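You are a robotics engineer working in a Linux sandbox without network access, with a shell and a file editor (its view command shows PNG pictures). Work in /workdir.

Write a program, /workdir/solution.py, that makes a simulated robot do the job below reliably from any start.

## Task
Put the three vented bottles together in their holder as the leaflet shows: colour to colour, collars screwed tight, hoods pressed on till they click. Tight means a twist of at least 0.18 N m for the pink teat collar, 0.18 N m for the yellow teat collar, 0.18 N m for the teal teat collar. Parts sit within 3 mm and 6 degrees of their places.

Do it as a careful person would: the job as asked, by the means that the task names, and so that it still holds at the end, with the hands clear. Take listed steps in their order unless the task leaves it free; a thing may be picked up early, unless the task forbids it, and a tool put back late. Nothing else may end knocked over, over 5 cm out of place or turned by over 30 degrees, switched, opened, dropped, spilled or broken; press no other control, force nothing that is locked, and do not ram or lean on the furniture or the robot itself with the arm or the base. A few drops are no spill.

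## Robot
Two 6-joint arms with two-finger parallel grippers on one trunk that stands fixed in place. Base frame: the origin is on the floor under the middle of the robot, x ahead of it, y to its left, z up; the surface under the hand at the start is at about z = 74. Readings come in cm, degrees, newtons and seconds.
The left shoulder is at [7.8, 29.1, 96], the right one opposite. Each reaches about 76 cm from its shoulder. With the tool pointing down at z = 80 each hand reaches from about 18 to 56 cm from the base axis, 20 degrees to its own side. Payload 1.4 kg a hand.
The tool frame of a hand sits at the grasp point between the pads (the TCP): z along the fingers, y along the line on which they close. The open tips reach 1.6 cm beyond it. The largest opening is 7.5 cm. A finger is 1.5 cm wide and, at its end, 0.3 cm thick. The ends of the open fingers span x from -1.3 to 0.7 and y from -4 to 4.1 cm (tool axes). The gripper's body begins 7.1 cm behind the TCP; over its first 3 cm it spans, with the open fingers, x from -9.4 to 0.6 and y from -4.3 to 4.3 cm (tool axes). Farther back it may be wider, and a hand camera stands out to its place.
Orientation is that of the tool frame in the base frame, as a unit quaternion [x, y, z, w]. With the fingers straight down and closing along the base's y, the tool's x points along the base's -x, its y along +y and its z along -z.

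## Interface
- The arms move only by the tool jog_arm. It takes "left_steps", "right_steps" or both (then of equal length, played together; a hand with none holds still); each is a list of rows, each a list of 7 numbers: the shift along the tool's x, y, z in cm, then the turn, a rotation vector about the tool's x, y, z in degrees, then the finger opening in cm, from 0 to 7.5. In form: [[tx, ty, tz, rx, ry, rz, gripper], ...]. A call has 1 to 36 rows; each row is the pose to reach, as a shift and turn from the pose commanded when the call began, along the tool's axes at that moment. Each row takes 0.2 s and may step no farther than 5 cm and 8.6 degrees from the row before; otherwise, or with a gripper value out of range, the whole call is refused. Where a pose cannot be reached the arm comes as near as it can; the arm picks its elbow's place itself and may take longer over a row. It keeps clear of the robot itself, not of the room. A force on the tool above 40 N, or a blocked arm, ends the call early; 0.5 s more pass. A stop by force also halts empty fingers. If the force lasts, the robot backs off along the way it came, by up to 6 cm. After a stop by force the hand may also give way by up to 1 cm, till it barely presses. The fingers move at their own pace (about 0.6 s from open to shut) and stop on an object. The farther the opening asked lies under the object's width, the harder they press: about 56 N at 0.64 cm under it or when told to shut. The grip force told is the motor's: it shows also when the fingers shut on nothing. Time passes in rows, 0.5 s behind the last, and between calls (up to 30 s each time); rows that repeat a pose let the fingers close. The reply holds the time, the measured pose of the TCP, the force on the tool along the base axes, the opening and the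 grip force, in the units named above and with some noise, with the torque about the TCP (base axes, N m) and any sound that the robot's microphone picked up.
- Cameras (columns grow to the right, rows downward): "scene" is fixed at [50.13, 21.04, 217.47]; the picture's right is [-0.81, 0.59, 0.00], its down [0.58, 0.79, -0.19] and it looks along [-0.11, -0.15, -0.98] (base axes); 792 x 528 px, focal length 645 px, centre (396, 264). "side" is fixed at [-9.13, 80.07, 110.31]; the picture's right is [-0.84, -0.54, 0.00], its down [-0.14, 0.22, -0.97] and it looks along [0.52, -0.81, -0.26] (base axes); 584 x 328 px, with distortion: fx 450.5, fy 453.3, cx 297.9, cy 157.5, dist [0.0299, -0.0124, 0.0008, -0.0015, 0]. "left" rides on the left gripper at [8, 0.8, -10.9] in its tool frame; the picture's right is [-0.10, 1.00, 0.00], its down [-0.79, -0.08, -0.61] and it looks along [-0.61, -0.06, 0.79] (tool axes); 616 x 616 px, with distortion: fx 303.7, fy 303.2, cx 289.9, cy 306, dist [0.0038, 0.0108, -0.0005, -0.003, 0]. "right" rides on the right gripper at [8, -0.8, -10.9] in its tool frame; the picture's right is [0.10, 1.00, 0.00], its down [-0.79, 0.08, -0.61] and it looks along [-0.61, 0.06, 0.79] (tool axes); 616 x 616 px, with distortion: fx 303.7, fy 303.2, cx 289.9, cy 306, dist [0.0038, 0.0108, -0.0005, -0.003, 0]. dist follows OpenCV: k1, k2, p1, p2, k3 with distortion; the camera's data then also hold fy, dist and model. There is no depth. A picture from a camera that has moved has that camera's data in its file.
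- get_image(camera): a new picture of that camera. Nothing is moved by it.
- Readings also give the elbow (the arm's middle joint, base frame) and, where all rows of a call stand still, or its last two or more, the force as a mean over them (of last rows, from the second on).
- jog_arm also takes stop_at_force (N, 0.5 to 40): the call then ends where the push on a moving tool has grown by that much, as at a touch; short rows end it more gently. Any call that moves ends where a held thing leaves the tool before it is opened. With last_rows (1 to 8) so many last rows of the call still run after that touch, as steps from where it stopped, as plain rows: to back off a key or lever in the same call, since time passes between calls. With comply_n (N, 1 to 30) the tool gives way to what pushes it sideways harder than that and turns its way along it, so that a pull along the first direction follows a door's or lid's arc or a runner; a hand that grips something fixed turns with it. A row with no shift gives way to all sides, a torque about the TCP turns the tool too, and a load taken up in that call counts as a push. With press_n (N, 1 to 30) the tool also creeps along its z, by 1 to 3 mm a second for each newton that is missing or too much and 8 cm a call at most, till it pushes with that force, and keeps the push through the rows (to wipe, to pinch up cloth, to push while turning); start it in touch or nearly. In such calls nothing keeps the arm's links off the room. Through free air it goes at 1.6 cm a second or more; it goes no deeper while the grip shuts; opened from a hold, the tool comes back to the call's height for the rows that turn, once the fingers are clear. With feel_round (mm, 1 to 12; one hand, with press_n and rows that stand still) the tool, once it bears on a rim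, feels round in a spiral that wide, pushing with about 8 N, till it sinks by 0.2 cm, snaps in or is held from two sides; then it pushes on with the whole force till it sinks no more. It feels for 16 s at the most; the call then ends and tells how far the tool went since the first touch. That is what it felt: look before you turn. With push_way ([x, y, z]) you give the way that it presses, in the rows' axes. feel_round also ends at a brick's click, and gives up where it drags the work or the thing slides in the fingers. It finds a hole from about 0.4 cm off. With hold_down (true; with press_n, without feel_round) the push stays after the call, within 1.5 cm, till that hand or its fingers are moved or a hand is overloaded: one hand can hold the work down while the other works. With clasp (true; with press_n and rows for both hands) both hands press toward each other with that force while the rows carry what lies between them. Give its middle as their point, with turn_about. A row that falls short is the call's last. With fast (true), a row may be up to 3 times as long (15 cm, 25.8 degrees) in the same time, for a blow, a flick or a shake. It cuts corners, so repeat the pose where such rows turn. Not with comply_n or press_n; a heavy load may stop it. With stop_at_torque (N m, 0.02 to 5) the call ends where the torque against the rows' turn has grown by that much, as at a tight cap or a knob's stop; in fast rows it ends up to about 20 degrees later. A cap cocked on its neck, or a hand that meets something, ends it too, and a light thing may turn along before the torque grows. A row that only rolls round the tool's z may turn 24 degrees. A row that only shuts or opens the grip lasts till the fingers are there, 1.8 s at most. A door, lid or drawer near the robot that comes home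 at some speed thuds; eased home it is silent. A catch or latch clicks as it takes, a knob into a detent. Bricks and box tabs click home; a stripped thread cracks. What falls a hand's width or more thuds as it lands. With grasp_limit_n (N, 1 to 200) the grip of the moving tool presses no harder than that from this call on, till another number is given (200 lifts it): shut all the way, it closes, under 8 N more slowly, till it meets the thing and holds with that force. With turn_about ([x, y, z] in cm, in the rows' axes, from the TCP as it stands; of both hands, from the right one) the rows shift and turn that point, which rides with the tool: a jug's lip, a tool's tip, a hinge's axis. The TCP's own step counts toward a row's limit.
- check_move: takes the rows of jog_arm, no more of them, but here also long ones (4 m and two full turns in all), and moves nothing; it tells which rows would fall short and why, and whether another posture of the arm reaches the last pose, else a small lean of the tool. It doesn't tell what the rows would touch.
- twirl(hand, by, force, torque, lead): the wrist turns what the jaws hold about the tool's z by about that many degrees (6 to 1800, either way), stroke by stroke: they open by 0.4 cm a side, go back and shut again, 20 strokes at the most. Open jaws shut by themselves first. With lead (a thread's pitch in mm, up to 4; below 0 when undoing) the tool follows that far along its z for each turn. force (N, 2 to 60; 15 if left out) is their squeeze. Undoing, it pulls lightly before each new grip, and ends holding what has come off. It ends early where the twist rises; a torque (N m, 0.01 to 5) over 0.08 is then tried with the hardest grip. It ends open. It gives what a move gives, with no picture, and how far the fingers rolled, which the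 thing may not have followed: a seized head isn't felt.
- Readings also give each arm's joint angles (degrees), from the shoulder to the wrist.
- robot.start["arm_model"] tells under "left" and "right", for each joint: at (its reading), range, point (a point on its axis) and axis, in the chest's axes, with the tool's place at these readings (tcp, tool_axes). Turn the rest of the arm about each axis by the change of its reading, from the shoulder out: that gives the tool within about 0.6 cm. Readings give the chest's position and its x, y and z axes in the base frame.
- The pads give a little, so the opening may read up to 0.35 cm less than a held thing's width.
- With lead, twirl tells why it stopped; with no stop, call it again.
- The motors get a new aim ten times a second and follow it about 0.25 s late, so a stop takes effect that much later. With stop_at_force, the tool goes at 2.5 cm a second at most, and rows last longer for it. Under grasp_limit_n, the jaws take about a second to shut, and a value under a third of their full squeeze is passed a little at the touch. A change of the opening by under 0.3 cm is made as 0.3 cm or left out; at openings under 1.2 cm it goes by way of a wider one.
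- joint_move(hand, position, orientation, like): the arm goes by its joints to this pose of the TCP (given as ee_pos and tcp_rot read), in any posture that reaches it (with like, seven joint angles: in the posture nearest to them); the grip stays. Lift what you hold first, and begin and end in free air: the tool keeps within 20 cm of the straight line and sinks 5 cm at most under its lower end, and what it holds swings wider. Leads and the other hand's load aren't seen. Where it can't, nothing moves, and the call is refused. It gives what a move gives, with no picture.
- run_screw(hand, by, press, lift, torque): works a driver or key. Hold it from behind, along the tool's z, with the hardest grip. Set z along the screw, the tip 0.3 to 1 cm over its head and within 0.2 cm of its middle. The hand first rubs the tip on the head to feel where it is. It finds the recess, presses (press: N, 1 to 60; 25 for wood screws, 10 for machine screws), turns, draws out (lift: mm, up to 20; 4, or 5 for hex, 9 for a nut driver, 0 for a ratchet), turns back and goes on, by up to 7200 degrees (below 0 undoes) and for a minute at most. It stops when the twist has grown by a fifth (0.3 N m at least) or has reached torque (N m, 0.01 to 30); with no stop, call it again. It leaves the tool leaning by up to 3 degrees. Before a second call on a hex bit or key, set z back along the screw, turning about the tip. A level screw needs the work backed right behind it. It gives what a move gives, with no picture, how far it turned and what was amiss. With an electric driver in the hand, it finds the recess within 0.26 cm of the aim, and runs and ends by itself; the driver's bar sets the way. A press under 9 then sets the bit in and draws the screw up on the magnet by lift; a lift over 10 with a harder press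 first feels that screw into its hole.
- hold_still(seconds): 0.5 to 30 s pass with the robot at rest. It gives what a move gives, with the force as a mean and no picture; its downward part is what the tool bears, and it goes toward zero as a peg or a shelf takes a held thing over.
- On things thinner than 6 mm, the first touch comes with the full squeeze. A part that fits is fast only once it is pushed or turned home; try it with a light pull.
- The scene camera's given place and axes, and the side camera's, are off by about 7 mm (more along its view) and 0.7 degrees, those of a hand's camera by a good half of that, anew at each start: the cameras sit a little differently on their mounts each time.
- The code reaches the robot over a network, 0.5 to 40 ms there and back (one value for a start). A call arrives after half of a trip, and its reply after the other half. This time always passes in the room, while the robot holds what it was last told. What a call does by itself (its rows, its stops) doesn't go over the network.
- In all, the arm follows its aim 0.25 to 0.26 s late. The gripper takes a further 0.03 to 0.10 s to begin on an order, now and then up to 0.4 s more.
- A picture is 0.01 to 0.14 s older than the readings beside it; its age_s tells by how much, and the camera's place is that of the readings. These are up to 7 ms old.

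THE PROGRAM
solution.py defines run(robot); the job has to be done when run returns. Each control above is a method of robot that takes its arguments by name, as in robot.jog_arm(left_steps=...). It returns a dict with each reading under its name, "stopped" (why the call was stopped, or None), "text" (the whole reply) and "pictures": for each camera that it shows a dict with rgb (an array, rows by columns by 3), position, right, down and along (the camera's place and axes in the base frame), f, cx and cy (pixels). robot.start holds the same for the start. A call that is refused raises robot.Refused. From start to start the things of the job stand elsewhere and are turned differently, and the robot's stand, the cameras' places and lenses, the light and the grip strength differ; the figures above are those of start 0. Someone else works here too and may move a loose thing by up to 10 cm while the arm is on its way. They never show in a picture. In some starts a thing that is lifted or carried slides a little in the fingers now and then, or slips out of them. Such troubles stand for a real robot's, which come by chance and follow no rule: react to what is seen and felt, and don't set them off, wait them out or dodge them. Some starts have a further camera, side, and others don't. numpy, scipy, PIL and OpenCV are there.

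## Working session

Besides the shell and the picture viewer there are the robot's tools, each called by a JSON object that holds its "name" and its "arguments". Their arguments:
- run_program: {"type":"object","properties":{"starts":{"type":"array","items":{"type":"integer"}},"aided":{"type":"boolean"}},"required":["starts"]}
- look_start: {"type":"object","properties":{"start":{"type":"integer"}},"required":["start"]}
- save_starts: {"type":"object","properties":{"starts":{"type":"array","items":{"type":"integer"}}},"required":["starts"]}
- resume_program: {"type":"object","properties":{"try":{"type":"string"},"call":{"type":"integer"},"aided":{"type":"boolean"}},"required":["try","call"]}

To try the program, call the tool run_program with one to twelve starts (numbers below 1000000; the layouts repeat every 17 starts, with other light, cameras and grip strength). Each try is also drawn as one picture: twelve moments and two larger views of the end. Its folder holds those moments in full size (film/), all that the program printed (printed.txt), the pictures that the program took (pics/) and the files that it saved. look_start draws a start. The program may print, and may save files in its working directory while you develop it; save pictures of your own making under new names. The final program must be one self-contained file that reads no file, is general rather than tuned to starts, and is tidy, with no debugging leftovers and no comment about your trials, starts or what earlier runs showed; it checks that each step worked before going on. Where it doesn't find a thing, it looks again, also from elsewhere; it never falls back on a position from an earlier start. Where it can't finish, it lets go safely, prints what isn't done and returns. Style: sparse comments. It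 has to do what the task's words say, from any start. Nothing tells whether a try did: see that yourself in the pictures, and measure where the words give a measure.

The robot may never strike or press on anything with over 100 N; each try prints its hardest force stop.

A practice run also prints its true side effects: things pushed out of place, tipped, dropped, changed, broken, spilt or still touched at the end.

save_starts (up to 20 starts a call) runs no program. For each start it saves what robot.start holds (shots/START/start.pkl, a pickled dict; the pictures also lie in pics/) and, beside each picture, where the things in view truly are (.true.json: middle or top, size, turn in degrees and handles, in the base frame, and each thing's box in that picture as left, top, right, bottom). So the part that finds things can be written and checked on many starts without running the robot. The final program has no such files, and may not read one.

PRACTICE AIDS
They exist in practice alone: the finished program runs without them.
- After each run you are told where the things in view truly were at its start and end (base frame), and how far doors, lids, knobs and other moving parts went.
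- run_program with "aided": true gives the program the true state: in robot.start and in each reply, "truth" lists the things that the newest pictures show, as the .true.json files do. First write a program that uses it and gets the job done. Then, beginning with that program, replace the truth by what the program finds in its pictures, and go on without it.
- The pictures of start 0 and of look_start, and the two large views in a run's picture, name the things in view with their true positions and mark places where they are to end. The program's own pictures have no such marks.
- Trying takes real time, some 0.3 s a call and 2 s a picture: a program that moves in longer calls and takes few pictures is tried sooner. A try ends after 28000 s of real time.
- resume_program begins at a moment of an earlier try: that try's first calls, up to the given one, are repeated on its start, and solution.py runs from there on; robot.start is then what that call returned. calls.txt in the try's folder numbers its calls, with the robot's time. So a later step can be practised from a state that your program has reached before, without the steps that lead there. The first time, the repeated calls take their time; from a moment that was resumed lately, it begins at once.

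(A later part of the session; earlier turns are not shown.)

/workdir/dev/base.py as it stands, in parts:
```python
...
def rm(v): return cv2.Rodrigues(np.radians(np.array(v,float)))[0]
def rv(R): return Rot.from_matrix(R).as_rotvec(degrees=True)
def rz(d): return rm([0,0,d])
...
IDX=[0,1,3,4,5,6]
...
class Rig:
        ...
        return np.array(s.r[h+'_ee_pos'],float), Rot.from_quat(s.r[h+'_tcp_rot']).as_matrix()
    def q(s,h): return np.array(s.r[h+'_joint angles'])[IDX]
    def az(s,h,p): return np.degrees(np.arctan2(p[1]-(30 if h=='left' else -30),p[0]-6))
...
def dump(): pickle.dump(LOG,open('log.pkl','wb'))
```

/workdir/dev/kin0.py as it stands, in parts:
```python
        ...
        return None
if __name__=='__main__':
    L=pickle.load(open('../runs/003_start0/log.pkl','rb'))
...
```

{"name": "run_program", "arguments": {"starts": [0], "aided": true}}

```text
start 0: the program ran to its end; ended at 77 s after 83 calls; force stops 0; side effects: none; picture: runs/004_start0/film.png
truly, at the start (base frame, cm): bottle holder middle [43.8, 3.2, 75.8], turned -118.0 degrees; pink vented bottle middle [38.4, 27.5, 79.2], turned -104.0 degrees; vent tube middle [47.6, 40.5, 80.2], turned -91.0 degrees; yellow vented bottle middle [26.8, 21.9, 79.2], turned -70.0 degrees; vent tube middle [47.6, 35.0, 80.2], turned -91.0 degrees; teal vented bottle middle [25.9, 36.5, 79.2], turned -63.0 degrees; vent tube middle [47.5, 29.5, 80.2], turned -91.0 degrees; pink teat collar middle [22.6, -25.9, 76.6], turned -4.0 degrees; pink bottle hood middle [42.6, -14.4, 76.3], turned -16.0 degrees; yellow teat collar middle [31.8, -15.1, 76.6], turned 30.0 degrees; yellow bottle hood middle [50.1, -35.3, 76.3], turned -37.0 degrees; teal teat collar middle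 [31.9, -26.9, 76.6], turned -22.0 degrees; teal bottle hood middle [52.9, -21.4, 76.3], turned 18.0 degrees; drying stand middle [47.6, 35.0, 78.8], turned -91.0 degrees; leaflet middle [68.9, 6.5, 87.3], turned -86.0 degrees
truly, at the end (base frame, cm): bottle holder middle [43.8, 3.2, 75.8], turned -118.0 degrees; pink vented bottle middle [38.4, 27.5, 79.2], turned -104.0 degrees; vent tube middle [47.6, 40.5, 80.2], turned -91.0 degrees; yellow vented bottle middle [26.8, 21.9, 79.2], turned -70.0 degrees; vent tube middle [47.6, 35.0, 80.2], turned -91.0 degrees; teal vented bottle middle [25.9, 36.5, 79.2], turned -63.0 degrees; vent tube middle [47.5, 29.5, 80.2], turned -91.0 degrees; pink teat collar middle [22.6, -25.9, 76.6], turned -4.0 degrees; pink bottle hood middle [42.6, -14.4, 76.3], turned -16.0 degrees; yellow teat collar middle [31.8, -15.1, 76.6], turned 30.0 degrees; yellow bottle hood middle [50.1, -35.3, 76.3], turned -37.0 degrees; teal teat collar middle [31.9, -26.9, 76.6], turned -22.0 degrees; teal bottle hood middle [52.9, -21.4, 76.3], turned 18.0 degrees; drying stand middle [47.6, 35.0, 78.8], turned -91.0 degrees; leaflet middle [68.9, 6.5, 87.3], turned -86.0 degrees
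 0.0, -3.0] T [0.0, -0.08, 0.0] w 7.5 0.2 None
 right 50 t 48.1 p [ 35.96 -13.2   88.36] err [-0.04 -0.2   0.36] rot [0.3  0.11 0.04] F [-0.7, -0.6, -0.2] T [0.02, 0.02, 0.05] w 7.5 0.0 None
 right 52 t 49.5 p [ 35.12 -13.    81.9 ] err [ 0.12  0.   -0.1 ] rot [0.06 0.45 0.03] F [2.2, 0.7, -0.3] T [-0.05, 0.05, 0.04] w 7.5 0.1 None
 right 54 t 51.0 p [ 35.03 -12.95  81.79] err [ 0.03  0.05 -0.21] rot [0.12 0.83 0.01] F [2.7, 0.5, -1.8] T [0.02, 0.07, 0.01] w 7.5 0.0 None
 right 56 t 52.5 p [ 45.85 -12.06  83.3 ] err [-0.15 -0.06  0.3 ] rot [ 0.01 -0.39  0.15] F [-3.9, -2.1, 1.0] T [0.03, -0.03, -0.01] w 7.5 0.1 None
 right 58 t 54.2 p [ 45.94 -11.97  81.52] err [-0.06  0.03 -0.48] rot [ 0.    0.91 -0.05] F [2.5, 0.7, -3.2] T [0.03, -0.02, -0.06] w 7.5 0.1 None
 right 60 t 55.8 p [44.01 -8.21 90.16] err [ 0.01 -0.21  0.16] rot [ 0.09 -0.46  0.08] F [-3.7, -1.7, -0.6] T [-0.03, -0.03, 0.02] w 7.5 0.0 None
 right 62 t 57.3 p [45.93  2.95 90.35] err [-0.07 -0.05  0.35] rot [ 0.31 -0.09  0.14] F [-3.7, -3.4, -0.9] T [0.03, 0.02, 0.03] w 7.5 0.0 None
 right 64 t 58.6 p [46.86  4.74 84.42] err [-0.14 -0.26  0.42] rot [-0.14  0.31 -0.14] F [-1.0, -2.9, 1.3] T [-0.06, 0.07, 0.04] w 7.5 0.0 None
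 right 66 t 60.8 p [44.28  0.12 87.25] err [ 0.28  0.12 -0.75] rot [-0.    0.34  0.4 ] F [2.2, 2.2, 0.4] T [0.02, -0.03, 0.08] w 7.5 0.1 None
 right 68 t 63.5 p [43.91  0.21 88.37] err [-0.09  0.21  0.37] rot [ 0.   -0.79 -0.28] F [-3.8, -1.7, 0.7] T [0.03, -0.07, -0.06] w 7.5 0.0 None
 right 70 t 65.6 p [39.91 -5.   86.11] err [-0.09  0.    0.11] rot [ 0.73  0.02 -0.39] F [-3.6, -3.6, -1.0] T [0.04, 0.01, 0.0] w 7.5 0.2 None
 right 72 t 70.6 p [39.78 -4.99 85.52] err [-0.22  0.01 -0.48] rot [-0.35  0.82  0.9 ] F [2.6, 1.6, -0.9] T [0.03, 0.0, 0.01] w 7.5 0.1 None
 right 74 t 72.9 p [ 35.41 -24.99  94.92] err [ 0.41  0.01 -0.08] rot [-0.3 -0.5 -0.6] F [4.1, -0.6, 1.7] T [-0.02, -0.04, -0.03] w 7.5 0.1 None
 right 76 t 74.0 p [ 35.41 -24.99  94.91] err [ 0.41  0.01 -0.09] rot [-0.31 -0.62 -0.37] F [2.4, 1.0, 0.5] T [0.0, -0.05, -0.03] w 4.5 0.0 None
 left 78 t 75.2 p [37.83 24.13 98.1 ] err [-0.17  0.13  0.1 ] rot [ 0.09 -0.38  0.04] F [-3.4, 0.2, -1.0] T [0.0, -0.01, 0.03] w 4.5 0.1 None
 right 80 t 76.3 p [ 35.4  -25.02  94.91] err [ 0.4  -0.02 -0.09] rot [-0.34 -0.51 -0.14] F [2.3, 0.9, 0.1] T [-0.01, -0.04, -0.03] w 0.0 38.4 None
 left 82 t 77.4 p [37.76 24.17 98.03] err [-0.24  0.17  0.03] rot [ 0.12 -0.04  0.03] F [-1.0, 0.5, -1.5] T [-0.03, 0.02, 0.02] w 0.0 42.9 None
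```

```bash
cd /workdir; cat > dev/mont.py <<'E'
import sys,cv2,numpy as np,glob,os
# mont.py out cols scale files...
out,cols,sc=sys.argv[1],int(sys.argv[2]),float(sys.argv[3])
crop=None
fs=sys.argv[4:]
if fs[0].startswith('crop='): crop=list(map(int,fs[0][5:].split(','))); fs=fs[1:]
ims=[]
for f in fs:
    im=cv2.imread(f)
    if crop: im=im[crop[1]:crop[3],crop[0]:crop[2]]
    im=cv2.resize(im,None,fx=sc,fy=sc,interpolation=cv2.INTER_CUBIC if sc>1 else cv2.INTER_AREA)
    cv2.putText(im,os.path.basename(f)[:-4],(4,16),0,0.55,(0,255,255),1); ims.append(im)
H=max(i.shape[0] for i in ims);W=max(i.shape[1] for i in ims)
ims=[np.pad(i,((0,H-i.shape[0]),(0,W-i.shape[1]),(0,0))) for i in ims]
while len(ims)%cols: ims.append(ims[0]*0)
cv2.imwrite(out,np.vstack([np.hstack(ims[i:i+cols]) for i in range(0,len(ims),cols)]))
E
P=runs/004_start0/pics; ls $P/*.png | xargs -n1 basename | tr '\n' ' '; python3 dev/mont.py view/a.png 3 0.85 $P/0{11,13,23,27,29,35,37,41,45}_left.png;  python3 dev/mont.py view/b.png 2 1.2 $P/0{53,55,57,59}_right.png
```

```text
000_left.png 000_right.png 000_scene.png 000_side.png 002_left.png 004_right.png 005_scene.png 007_left.png 009_left.png 011_left.png 014_left.png 016_left.png 018_left.png 021_left.png 023_left.png 026_left.png 028_left.png 030_left.png 033_left.png 035_left.png 037_left.png 040_left.png 042_left.png 044_left.png 046_left.png 049_left.png 051_left.png 053_left.png 055_left.png 058_right.png 060_right.png 062_right.png 064_right.png 067_right.png 069_right.png 071_right.png 073_right.png 076_right.png 078_right.png 080_right.png 083_right.png 085_right.png 087_right.png 089_left.png 092_right.png 094_left.png [ WARN:0@0.026] global loadsave.cpp:275 findDecoder imread_('runs/004_start0/pics/013_left.png'): can't open/read file: check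 file path/integrity
Traceback (most recent call last):
  File "/workdir/dev/mont.py", line 11, in <module>
    im=cv2.resize(im,None,fx=sc,fy=sc,interpolation=cv2.INTER_CUBIC if sc>1 else cv2.INTER_AREA)
cv2.error: OpenCV(4.12.0) /io/opencv/modules/imgproc/src/resize.cpp:4208: error: (-215:Assertion failed) !ssize.empty() in function 'resize'

[ WARN:0@0.010] global loadsave.cpp:275 findDecoder imread_('runs/004_start0/pics/053_right.png'): can't open/read file: check file path/integrity
Traceback (most recent call last):
  File "/workdir/dev/mont.py", line 11, in <module>
    im=cv2.resize(im,None,fx=sc,fy=sc,interpolation=cv2.INTER_CUBIC if sc>1 else cv2.INTER_AREA)
cv2.error: OpenCV(4.12.0) /io/opencv/modules/imgproc/src/resize.cpp:4208: error: (-215:Assertion failed) !ssize.empty() in function 'resize'
```

View /workdir/view/a.png

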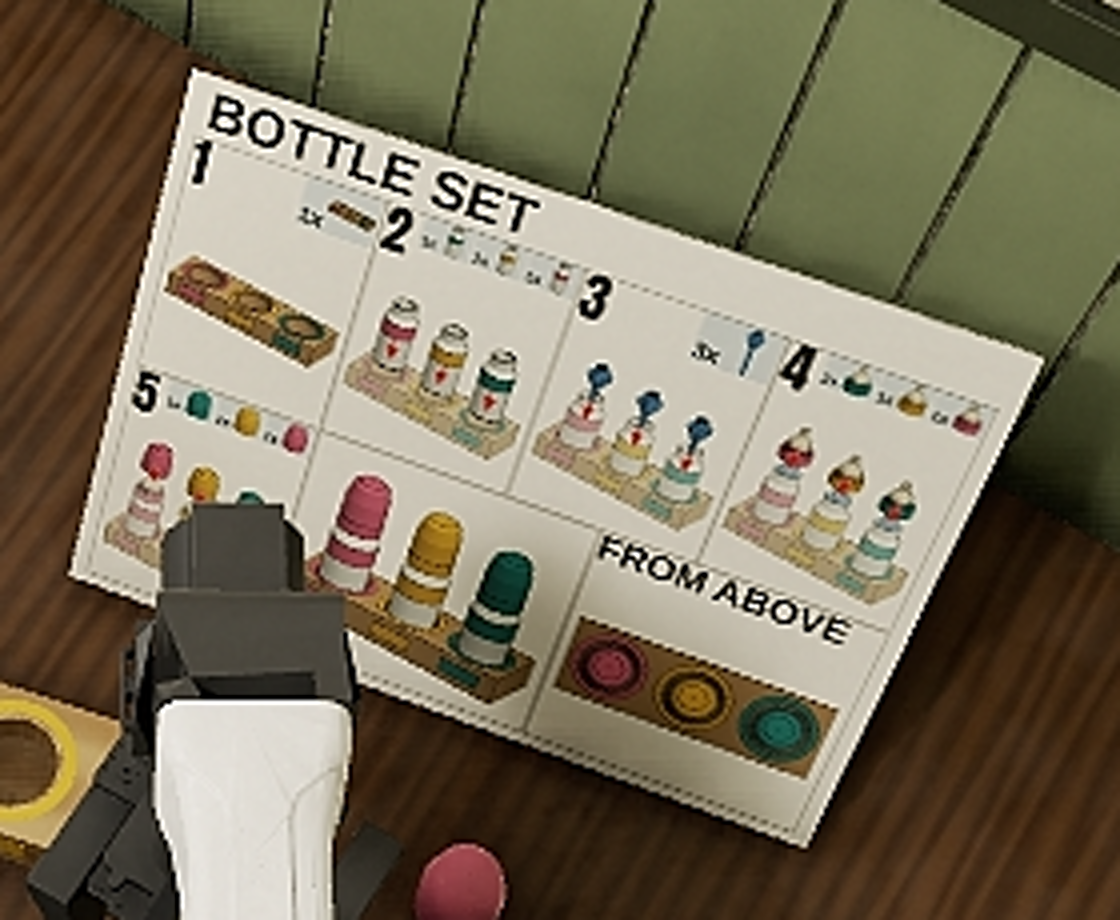

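View /workdir/view/b.png

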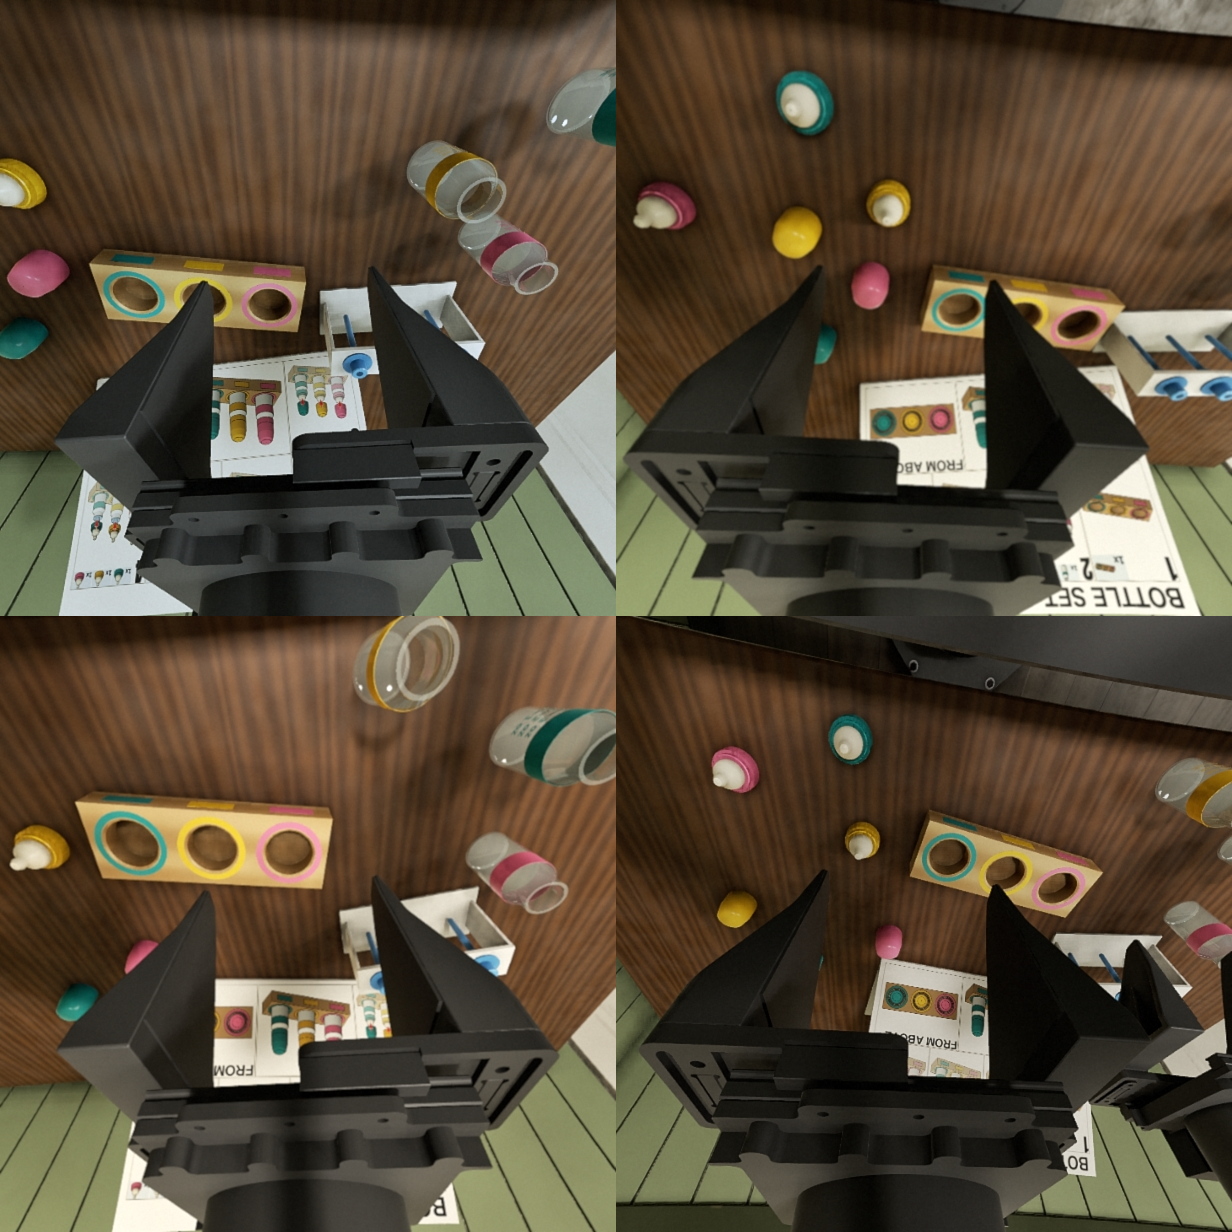

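```bash
cd /workdir; P=runs/004_start0/pics; python3 dev/mont.py view/a.png 3 0.85 $P/0{11,14,26,30,33,40,42,46,51}_left.png;  python3 dev/mont.py view/b.png 2 1.6 crop=100,50,500,400 $P/0{60,62,64,67}_right.png
```

```text
(no output)
```

View /workdir/view/a.png

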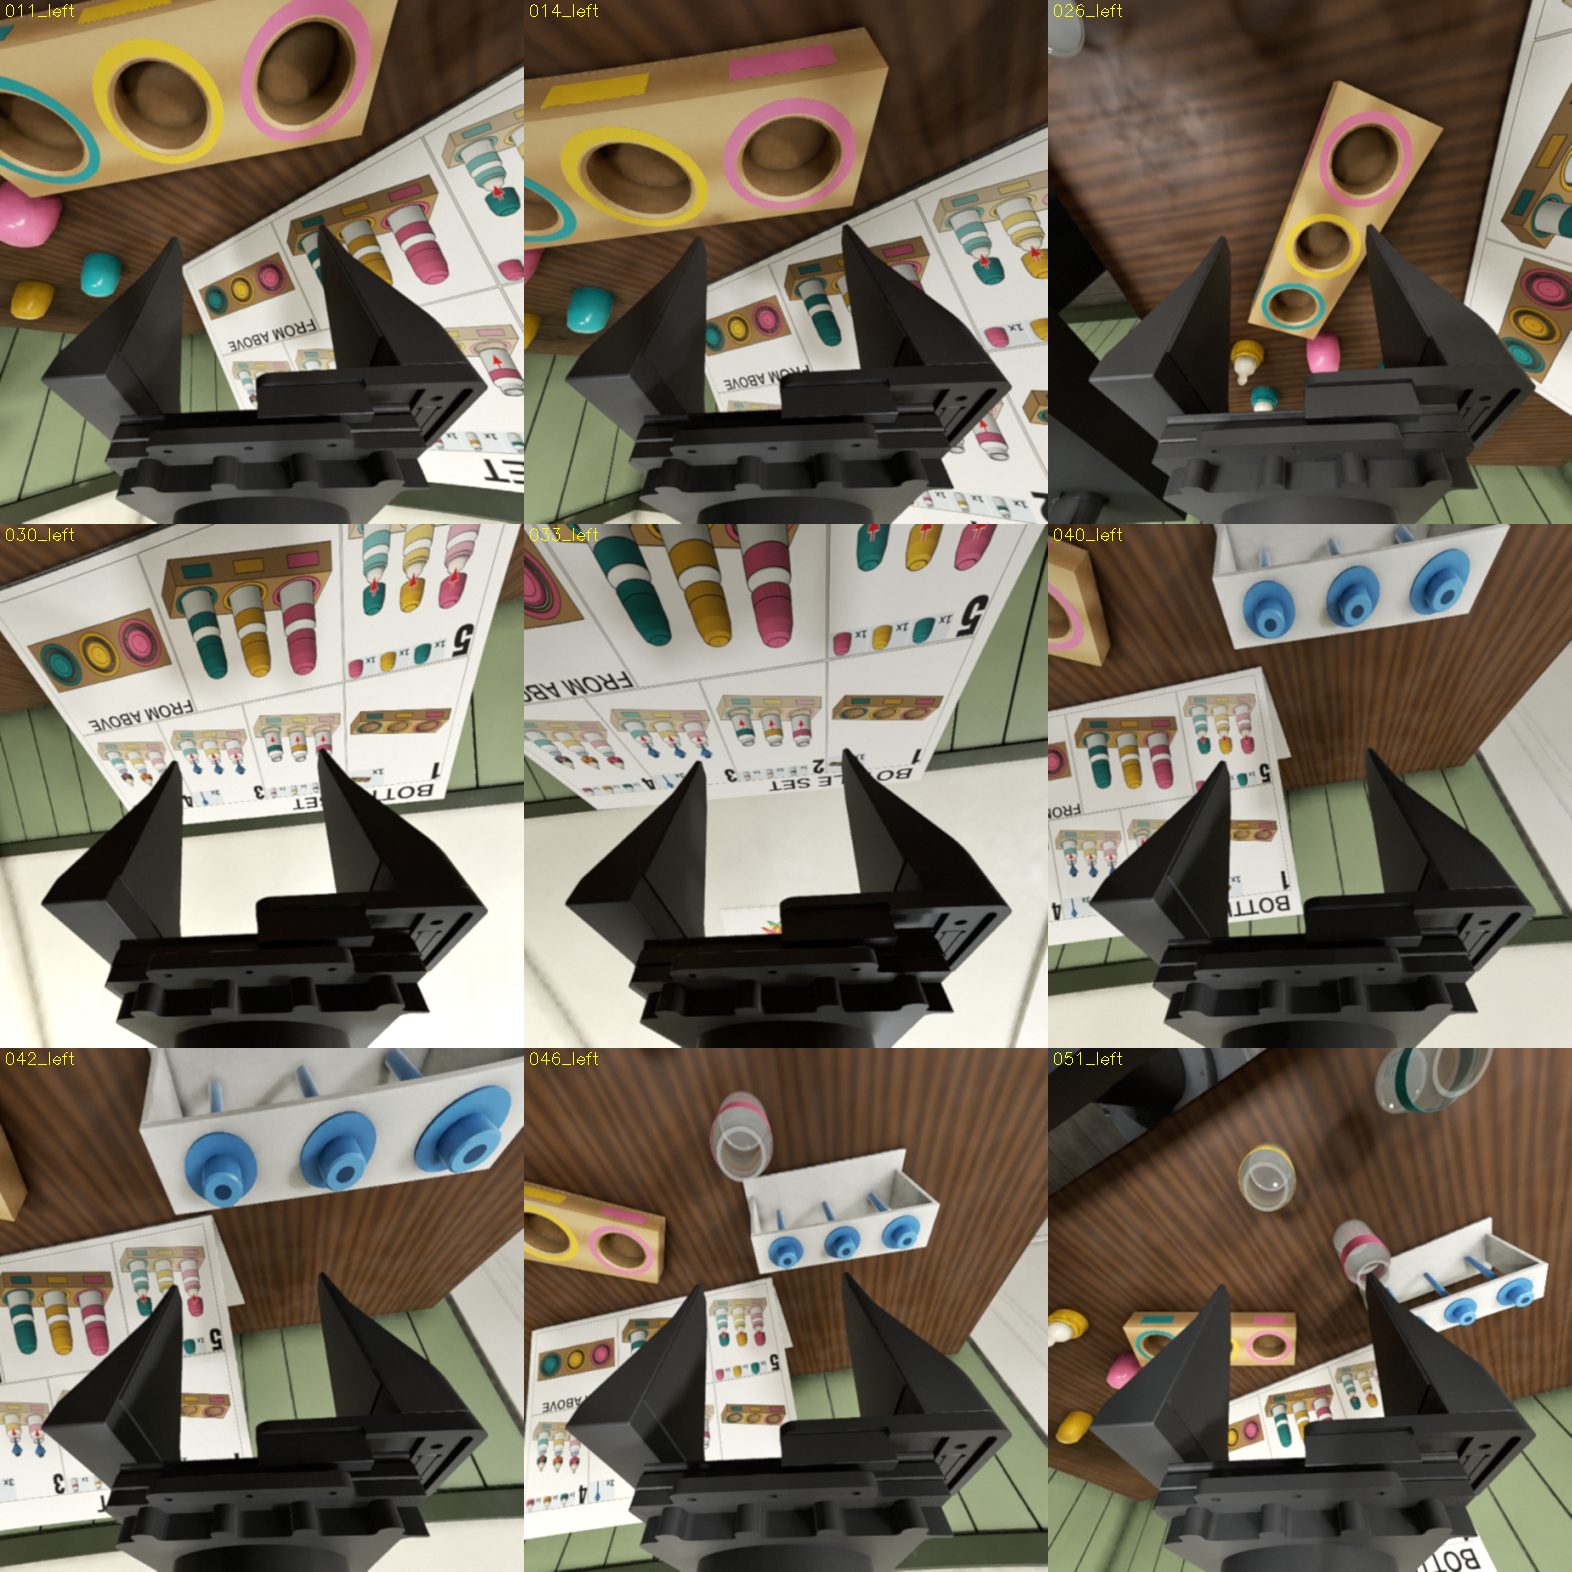

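View /workdir/view/b.png

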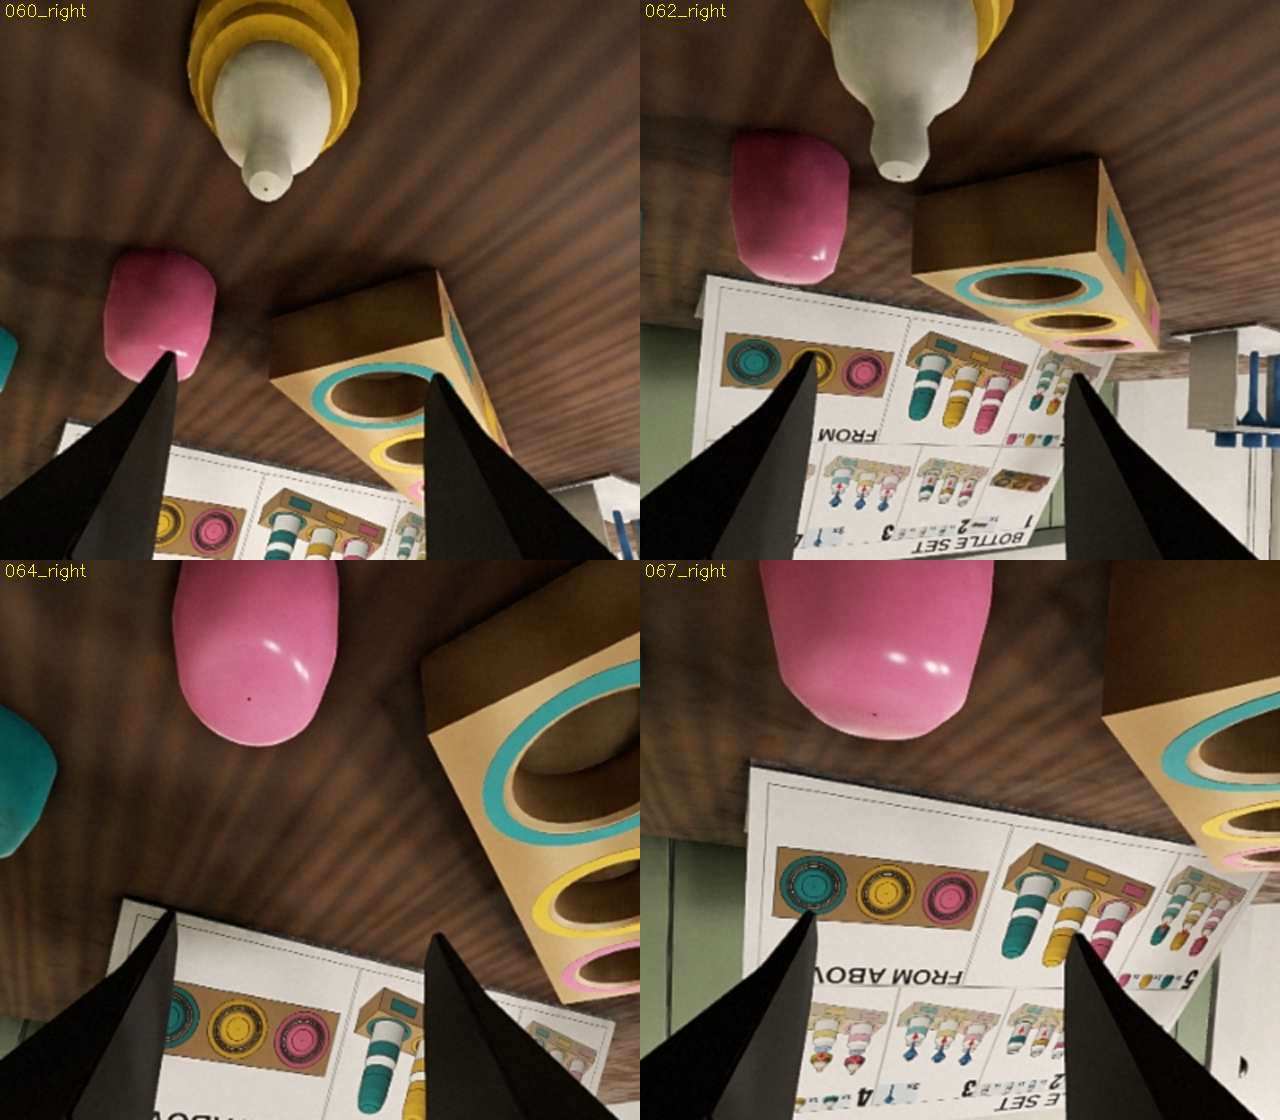

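```bash
cd /workdir; cat > dev/vis0.py <<'E'
from base import *
from scipy.optimize import least_squares
from scipy.ndimage import map_coordinates, gaussian_filter1d
class Cam:
    def __init__(s,pic):
        s.rgb=pic['rgb']; s.p=np.array(pic['position'],float)
        s.R=Rot.from_matrix(np.array([pic['right'],pic['down'],pic['along']]).T).as_matrix()
        s.f=np.array([pic['f'],pic.get('fy',pic['f'])]); s.c=np.array([pic['cx'],pic['cy']]); s.k=np.array(pic.get('dist',[0]*5),float)
        s.img=np.log(cv2.GaussianBlur(s.rgb.astype(np.float32),(0,0),0.6)+25)
    def px(s,X):
        x=X[...,0]/X[...,2]; y=X[...,1]/X[...,2]; r=x*x+y*y; k=s.k
        g=1+r*(k[0]+r*(k[1]+r*k[4]))
        return np.stack([x*g+2*k[2]*x*y+k[3]*(r+2*x*x), y*g+k[2]*(r+2*y*y)+2*k[3]*x*y],-1)*s.f+s.c
    def proj(s,P,p=None,R=None):
        return s.px((np.asarray(P,float)-(s.p if p is None else p))@(s.R if R is None else R))
    def ray(s,uv):
        K=np.array([[s.f[0],0,s.c[0]],[0,s.f[1],s.c[1]],[0,0,1]])
        n=cv2.undistortPoints(np.array(uv,float).reshape(-1,1,2),K,s.k).reshape(-1,2)
        return np.c_[n,np.ones(len(n))]
    def sample(s,uv):
        return cv2.remap(s.img,uv[...,0].astype(np.float32),uv[...,1].astype(np.float32),cv2.INTER_LINEAR,borderMode=cv2.BORDER_REPLICATE)
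def views(path):
    L=pickle.load(open(path,'rb')); out=[]; last=L[0][2]
    for i,(n,kw,r,c) in enumerate(L):
        if 'left_ee_pos' in r: last=r
        for k,p in r['pictures'].items(): out.append((i,k,p,last,r.get('truth')))
    return L,out
E
cat > dev/hfit.py <<'E'
from vis0 import *
import sys
def hsv(rgb): return cv2.cvtColor(cv2.GaussianBlur(rgb,(0,0),0.8),cv2.COLOR_RGB2HSV_FULL).astype(np.float32)*[360/256,1/255,1/255]
def model(par):
    ro,ri,sp=par
    a=np.radians(np.arange(0,360,5)); P=[];T=[];G=[]
    for i,x in enumerate((-sp,0,sp)):
        for j,r in enumerate((ro,ri)):
            P.append(np.c_[x+r*np.cos(a),r*np.sin(a),0*a]); T.append(np.c_[np.cos(a),np.sin(a),0*a]*(1 if j==0 else -1)); G+= [i]*len(a)
    t=np.linspace(-1,1,42)[1:-1]
    for sg in (1,-1):
        P.append(np.c_[12*t,0*t+4*sg,0*t]); T.append(np.c_[0*t,0*t+sg,0*t]); G+=[3+(sg>0)]*len(t)
        P.append(np.c_[0*t+12*sg,4*t,0*t][::2]); T.append(np.c_[0*t+sg,0*t,0*t][::2]); G+=[5+(sg>0)]*len(t[::2])
    return np.vstack(P),np.vstack(T),np.array(G)
FM=None
def fingermask(c,w=7.5):
    m=np.zeros(c.rgb.shape[:2],np.uint8)
    v=cv2.GaussianBlur(c.rgb,(0,0),1.5).astype(int)
    m=((v.max(2)-v.min(2)<14)&(v.max(2)<110)).astype(np.uint8); m[:255]=0
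    return cv2.dilate(m,np.ones((9,9),np.uint8))>0
WOOD=np.log(np.array([205,170,105])+25.)
COL=[np.log(np.array(c)+25.) for c in ([225,130,165],[230,200,65],[70,170,168])]
def fit(c,H,par,free=False,p=None,R=None):
    Hp,HR=H; p=c.p.copy() if p is None else p; R=c.R.copy() if R is None else R; fm=fingermask(c); par=np.array(par,float)
    for rng in (25,12,6,3,2,2):
        P,T,G=model(par); W=P@HR.T+Hp
        X=(W-p)@R; uv=c.proj(W,p,R)
        tang=np.cross([0,0,1],T)@HR.T
        d=c.proj(W+0.01*tang,p,R)-uv; n=np.c_[d[:,1],-d[:,0]]; n/=np.linalg.norm(n,axis=1)[:,None]
        n*=np.sign(((c.proj(W+0.01*T@HR.T,p,R)-uv)*n).sum(1))[:,None]
        ok=(X[:,2]>3)&(uv>4).all(1)&(uv<611).all(1)
        ok[ok]&=~fm[uv[ok,1].astype(int),uv[ok,0].astype(int)]
        if ok.sum()<60: return None
        s=np.arange(-rng,rng+.01,.25); S=c.sample(uv[:,None]+s[None,:,None]*n[:,None])
        D=gaussian_filter1d(S,3,axis=1,order=1)*4
        sc=np.zeros(D.shape[:2])
        for gi in range(7):
            if gi<3:
                v=WOOD-COL[gi]; v-=v.mean(); v/=np.linalg.norm(v); sc[G==gi]=D[G==gi]@v
            else: sc[G==gi]=-D[G==gi].sum(2)/1.7
        if rng>5: sc*=np.exp(-0.5*(s/rng/.7)**2)
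        k=sc.argmax(1); b=sc.max(1); ok&=(b>0.02)&(k>0)&(k<len(s)-1)
        if rng>10: ok&=G<3
        tgt=uv+s[k][:,None]*n
        def res(x):
            PP=model(x[6:])[0] if free else P
            r=((c.proj((PP@HR.T+Hp)[ok],p+x[:3],rm(x[3:6])@R)-tgt[ok])*n[ok]).sum(1)
            return np.r_[r,(x[3:6]+rv(R@c.R.T))*(1 if rng>10 else 0.01)]
        o=least_squares(res,np.r_[np.zeros(6),par if free else []],loss='cauchy',f_scale=max(.4,rng/5))
        p=p+o.x[:3]; R=rm(o.x[3:6])@R
        if free: par=o.x[6:]
    return p,R,par,np.median(np.abs(o.fun)),ok.sum(),(np.abs(o.fun)<1).mean()
def init(c,H):
    # shift so that the teal and pink rings match best
    h=hsv(c.rgb); M=[((h[...,0]>310)&(h[...,0]<355)&(h[...,1]>.25)),((h[...,0]>43)&(h[...,0]<60)&(h[...,1]>.55)),((h[...,0]>160)&(h[...,0]<195)&(h[...,1]>.3))]
    M=[cv2.GaussianBlur(m.astype(np.float32),(0,0),2) for m in M]
    P,T,G=model([3.0,3.0,7.5]); W=P@H[1].T+H[0]; best=(-1,)
    for a in np.arange(-6,6.1,1):
      for b in np.arange(-6,6.1,1):
        R=c.R@rm([a,b,0]); uv=c.proj(W,c.p,R).astype(np.float32); s=0
        for gi in range(3): s+=cv2.remap(M[gi],uv[G==gi,0][None],uv[G==gi,1][None],1).sum()
        if s>best[0]: best=(s,R)
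    return best[1]
if __name__=='__main__':
    L,V=views(sys.argv[1]); free=len(sys.argv)>2
    t=[t for t in L[0][2]['truth'] if t['name']=='bottle holder'][0]
    H=(np.array([*t['centre'][:2],77.7]),rz(t['yaw'])); out=[]
    for i,k,pic,r,tr in V:
        if k[0]=='s': continue
        c=Cam(pic); f=fit(c,H,[3.3,2.7,7.5],free,R=init(c,H))
        if f is None or f[4]<200 or f[5]<0.7: continue
        p,R,par,e,n,q=f
        tp=np.array(r[k+'_ee_pos']); loc=c.R.T@(tp-c.p)
        print(i,k,'dcam',p-c.p,'dtcp',p+R@loc-tp,'drot',rv(R@c.R.T),par if free else '',round(e,2),n,round(q,2),np.array(r[k+'_joint angles'])[IDX].round())
        out.append((i,k,p,R,c.p,c.R,r[k+'_joint angles'],n))
    pickle.dump(out,open(sys.argv[1].replace('log','poses'),'wb'))
E
cd dev; python3 hfit.py ../runs/004_start0/log.pkl free
```

```text
0 left dcam [-22.9   14.78  31.92] dtcp [-23.01  15.12  31.82] drot [ 3.35  0.43 -2.13] [ 7.22  5.97 16.93] 0.25 398 0.97 [28. 10. 96. 73. 90. 28.]
2 left dcam [  7.47  -9.38 -11.54] dtcp [  7.13  -9.15 -11.91] drot [ 3.03  1.6  -1.76] [2.1  1.74 4.93] 0.23 433 0.99 [10.  6. 98. 66. 90.  0.]
4 right dcam [-22.38 -31.72  30.37] dtcp [-21.33 -31.81  31.51] drot [ 1.26 -6.25 -1.67] [ 7.12  5.88 16.43] 0.25 482 0.93 [10.  5. 99. 67. 89. -0.]
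7 left dcam [  5.6   -5.91 -11.94] dtcp [  5.42  -5.61 -12.39] drot [ 3.54  0.48 -1.1 ] [1.89 1.57 4.43] 0.25 460 0.99 [29. 21. 84. 55. 90.  0.]
9 left dcam [ 0.91 -0.57 -1.92] dtcp [ 0.84 -0.29 -2.3 ] drot [ 3.48 -0.17 -0.77] [3.22 2.66 7.5 ] 0.25 506 0.94 [32. 31. 79. 45. 90.  1.]
11 left dcam [-3.51  6.09 11.14] dtcp [-3.64  6.37 10.67] drot [ 3.79  0.17 -0.95] [ 6.14  5.04 14.28] 0.25 398 0.99 [31. 38. 81. 35. 90.  0.]
13 left dcam [ 3.61 -6.41 -6.77] dtcp [ 3.42 -6.14 -7.29] drot [ 3.77  0.67 -0.99] [1.45 1.19 3.38] 0.24 357 0.99 [28. 38. 90. 26. 90.  0.]
15 left dcam [-3.51  1.13  5.35] dtcp [-3.54  1.34  5.32] drot [ 4.08  0.48 -0.95] [ 4.95  4.06 11.51] 0.25 360 0.98 [ 36.  34.  86.  38. 110.  40.]
17 left dcam [-1.81 10.11 10.51] dtcp [-2.01 10.41  9.77] drot [ 3.69  0.43 -0.81] [ 5.84  4.8  13.61] 0.25 480 0.98 [ 26.  28.  94.  32.  74. -29.]
19 left dcam [  4.67  -7.11 -12.62] dtcp [  4.44  -6.71 -12.96] drot [ 3.46  0.44 -1.81] [1.37 1.14 3.22] 0.25 438 1.0 [28. 43. 67. 65. 90. -0.]
21 left dcam [ 0.52  0.07 -1.23] dtcp [ 0.5   0.5  -1.12] drot [ 3.62  0.74 -2.02] [3.4  2.82 7.96] 0.23 487 1.0 [27. 43. 70. 68. 90. 55.]
23 left dcam [ 0.68 -0.71 -0.33] dtcp [ 0.32  0.12 -0.84] drot [ 4.01  0.72 -1.68] [3.41 2.82 7.97] 0.25 548 1.0 [ 36.  43.  70.  68.  90. -54.]
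25 left dcam [ 1.68 -1.26 -2.19] dtcp [ 1.66 -1.08 -2.8 ] drot [3.86 0.37 0.  ] [3.03 2.49 7.06] 0.24 367 0.99 [ 32.  18. 112.   6.  90.  -1.]
33 left dcam [  5.84  -6.14 -12.4 ] dtcp [  5.63  -5.87 -12.87] drot [ 3.72  0.48 -1.39] [1.81 1.51 4.26] 0.23 465 0.99 [30. 21. 84. 55. 91.  1.]
41 left dcam [  6.17 -13.48 -14.22] dtcp [  5.82 -13.16 -14.61] drot [ 2.92  1.98 -0.99] [1.69 1.38 3.93] 0.24 254 0.99 [ 3. 19. 85. 65. 90. -0.]
43 left dcam [-11.36  28.46  22.02] dtcp [-11.67  28.59  21.69] drot [ 2.2   1.68 -1.36] [ 7.2   5.81 16.6 ] 0.23 204 0.99 [ 3. 21. 98. 50. 90.  0.]
45 left dcam [ 10.48 -10.41 -14.19] dtcp [ 10.2  -10.1  -14.46] drot [ 2.9  0.9 -2. ] [1.79 1.4  4.16] 0.23 265 0.96 [ 19.   6. 103.  71.  90.   0.]
49 left dcam [  5.92  -8.58 -10.92] dtcp [  5.66  -8.35 -11.24] drot [ 3.01  1.18 -1.64] [2.19 1.81 5.14] 0.24 445 1.0 [11. 11. 91. 67. 90. -0.]
51 right dcam [ 1.33  4.28 -4.15] dtcp [ 2.33  4.54 -3.  ] drot [ 3.46 -5.34 -1.81] [2.87 2.39 6.67] 0.06 275 0.99 [ 29.  19. 104.  47.  90.  -0.]
53 right dcam [-1.42  0.87 -0.67] dtcp [-0.63  1.05  0.59] drot [ 3.86 -4.88 -1.74] [3.44 2.77 7.95] 0.16 264 0.99 [ 30.  17. 124.  20.  90.  -0.]
57 right dcam [-11.08 -20.29  12.39] dtcp [-10.3  -20.14  13.71] drot [ 3.08 -5.63 -1.2 ] [ 7.11  5.86 16.47] 0.24 473 0.96 [24. 34. 95. 31. 90. -0.]
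61 right dcam [-6.75 -7.75  8.72] dtcp [-6.07 -7.63 10.07] drot [ 3.6  -5.13 -1.38] [ 5.19  4.29 12.06] 0.24 451 0.97 [30. 25. 94. 36. 90. -0.]
63 right dcam [-14.66 -11.32  27.48] dtcp [-14.16 -11.11  28.86] drot [ 4.67 -4.13 -1.08] [ 9.01  7.34 20.97] 0.23 260 0.98 [40. 38. 73. 38. 90. -0.]
65 right dcam [-73.08 -58.92 114.6 ] dtcp [-72.56 -58.72 115.93] drot [ 4.4  -4.12 -1.12] [37.49 30.58 87.37] 0.23 294 1.0 [40. 47. 72. 31. 90.  0.]
67 right dcam [-4.67  0.68  3.36] dtcp [-4.26  0.85  4.41] drot [ 5.07 -4.53 -1.26] [ 4.36  3.58 10.15] 0.24 405 1.0 [ 42.  38.  80.  39. 110.  39.]
69 right dcam [-4.12 -5.56  7.48] dtcp [-3.53 -5.33  8.53] drot [ 3.51 -4.3  -1.07] [ 5.15  4.21 11.95] 0.24 360 0.99 [ 36.  34.  84.  35.  75. -29.]
71 right dcam [ -5.29 -16.64  20.13] dtcp [ -4.12 -15.85  20.46] drot [ 3.81 -4.77 -1.92] [ 7.27  6.02 16.94] 0.23 364 0.98 [ 42.  40.  77.  62.  90. -64.]
73 right dcam [  5.01   2.71 -10.25] dtcp [ 5.97  3.17 -9.73] drot [ 3.51 -5.58 -1.58] [1.64 1.35 3.83] 0.25 449 0.99 [31. 42. 76. 63. 90. 64.]
75 right dcam [  7.99  14.8  -12.96] dtcp [  8.99  14.73 -11.83] drot [ 1.31 -6.14 -1.53] [1.8  1.49 4.16] 0.25 460 0.95 [ 10.   6. 104.  59.  90.   0.]
77 right dcam [ 2.41  6.2  -5.59] dtcp [ 3.45  6.13 -4.41] drot [ 1.29 -6.39 -1.53] [2.79 2.3  6.46] 0.25 465 0.98 [ 10.   6. 104.  59.  90.   0.]
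79 left dcam [-75.44 119.3  149.94] dtcp [-75.72 119.52 149.61] drot [ 2.97  1.25 -1.67] [20.92 17.31 49.05] 0.25 472 0.98 [10. 11. 91. 67. 90. -0.]
81 right dcam [ 4.77  9.91 -8.69] dtcp [ 5.8   9.81 -7.52] drot [ 1.13 -6.36 -1.53] [2.37 1.96 5.47] 0.27 462 0.97 [ 10.   6. 104.  59.  90.   0.]
83 left dcam [-22.3   35.43  44.61] dtcp [-22.58  35.67  44.28] drot [ 3.    1.25 -1.63] [ 8.66  7.14 20.27] 0.26 460 0.99 [10. 11. 91. 68. 90. -0.]
```

```bash
cd /workdir/dev; sed -i 's/    for rng in (25,12,6,3,2,2):/    free0=free\n    for rng in (25,12,6,4,3,2,2):\n        free=free0 and rng<5/; s/\[3.3,2.7,7.5\]/[3.42,2.82,8.0]/; s/\[3.0,3.0,7.5\]/[3.1,3.1,8.0]/' hfit.py; python3 hfit.py ../runs/004_start0/log.pkl free | cut -c1-200 | awk 'NR%2==0'
```

```text
2 left dcam [ 1.08 -0.24 -0.76] dtcp [ 0.73 -0.07 -1.13] drot [ 2.81  1.62 -1.93] [3.38 2.8  7.94] 0.24 489 1.0 [10.  6. 98. 66. 90.  0.]
7 left dcam [ 0.84 -0.24 -0.56] dtcp [ 0.64  0.11 -1.06] drot [ 3.79  0.7  -1.01] [3.39 2.82 7.96] 0.24 552 1.0 [29. 21. 84. 55. 90.  0.]
11 left dcam [ 0.61 -0.32 -0.52] dtcp [ 0.44 -0.03 -1.06] drot [ 3.9   0.48 -0.99] [3.43 2.81 7.98] 0.25 445 1.0 [31. 38. 81. 35. 90.  0.]
15 left dcam [ 0.77  0.43 -0.94] dtcp [ 0.74  0.64 -0.98] drot [ 4.16  0.54 -0.94] [3.42 2.81 7.97] 0.24 408 1.0 [ 36.  34.  86.  38. 110.  40.]
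19 left dcam [ 0.76 -0.2  -0.51] dtcp [ 0.51  0.2  -0.88] drot [ 3.54  0.56 -1.81] [3.4  2.82 7.97] 0.24 537 1.0 [28. 43. 67. 65. 90. -0.]
23 left dcam [ 0.67 -0.7  -0.34] dtcp [ 0.31  0.13 -0.84] drot [ 3.99  0.71 -1.69] [3.41 2.82 7.97] 0.25 548 1.0 [ 36.  43.  70.  68.  90. -54.]
33 left dcam [ 0.78 -0.41 -0.54] dtcp [ 0.57 -0.07 -1.04] drot [ 3.96  0.58 -1.22] [3.39 2.82 7.97] 0.25 552 1.0 [30. 21. 84. 55. 91.  1.]
43 left dcam [ 0.9  -0.15 -0.4 ] dtcp [ 0.5  -0.01 -0.82] drot [ 2.41  2.19 -1.57] [3.43 2.77 7.95] 0.07 239 1.0 [ 3. 21. 98. 50. 90.  0.]
49 left dcam [ 0.83 -0.51 -0.79] dtcp [ 0.54 -0.3  -1.13] drot [ 2.97  1.29 -1.72] [3.37 2.79 7.91] 0.24 498 1.0 [11. 11. 91. 67. 90. -0.]
53 right dcam [-1.16  1.06 -0.96] dtcp [-0.35  1.27  0.37] drot [ 3.89 -5.27 -1.53] [3.41 2.76 7.91] 0.23 262 0.99 [ 30.  17. 124.  20.  90.  -0.]
61 right dcam [-1.09  1.05 -0.8 ] dtcp [-0.41  1.18  0.56] drot [ 3.77 -5.09 -1.39] [3.41 2.82 7.94] 0.23 525 0.99 [30. 25. 94. 36. 90. -0.]
65 right dcam [-1.37  1.06 -0.7 ] dtcp [-0.83  1.24  0.63] drot [ 4.38 -4.12 -1.22] [3.43 2.8  7.98] 0.24 346 1.0 [40. 47. 72. 31. 90.  0.]
69 right dcam [-1.5   1.26 -0.49] dtcp [-0.88  1.49  0.6 ] drot [ 3.63 -4.44 -1.14] [3.42 2.8  7.95] 0.24 415 0.99 [ 36.  34.  84.  35.  75. -29.]
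73 right dcam [-1.5   0.79 -0.93] dtcp [-0.54  1.27 -0.42] drot [ 3.65 -5.58 -1.54] [3.42 2.82 7.98] 0.24 551 1.0 [31. 42. 76. 63. 90. 64.]
77 right dcam [-1.01  0.74 -1.43] dtcp [ 0.06  0.74 -0.18] drot [ 1.76 -6.63 -1.48] [3.4  2.8  7.93] 0.24 552 0.99 [ 10.   6. 104.  59.  90.   0.]
81 right dcam [-1.02  0.76 -1.47] dtcp [ 0.06  0.76 -0.22] drot [ 1.75 -6.66 -1.5 ] [3.39 2.8  7.92] 0.24 552 0.96 [ 10.   6. 104.  59.  90.   0.]
```

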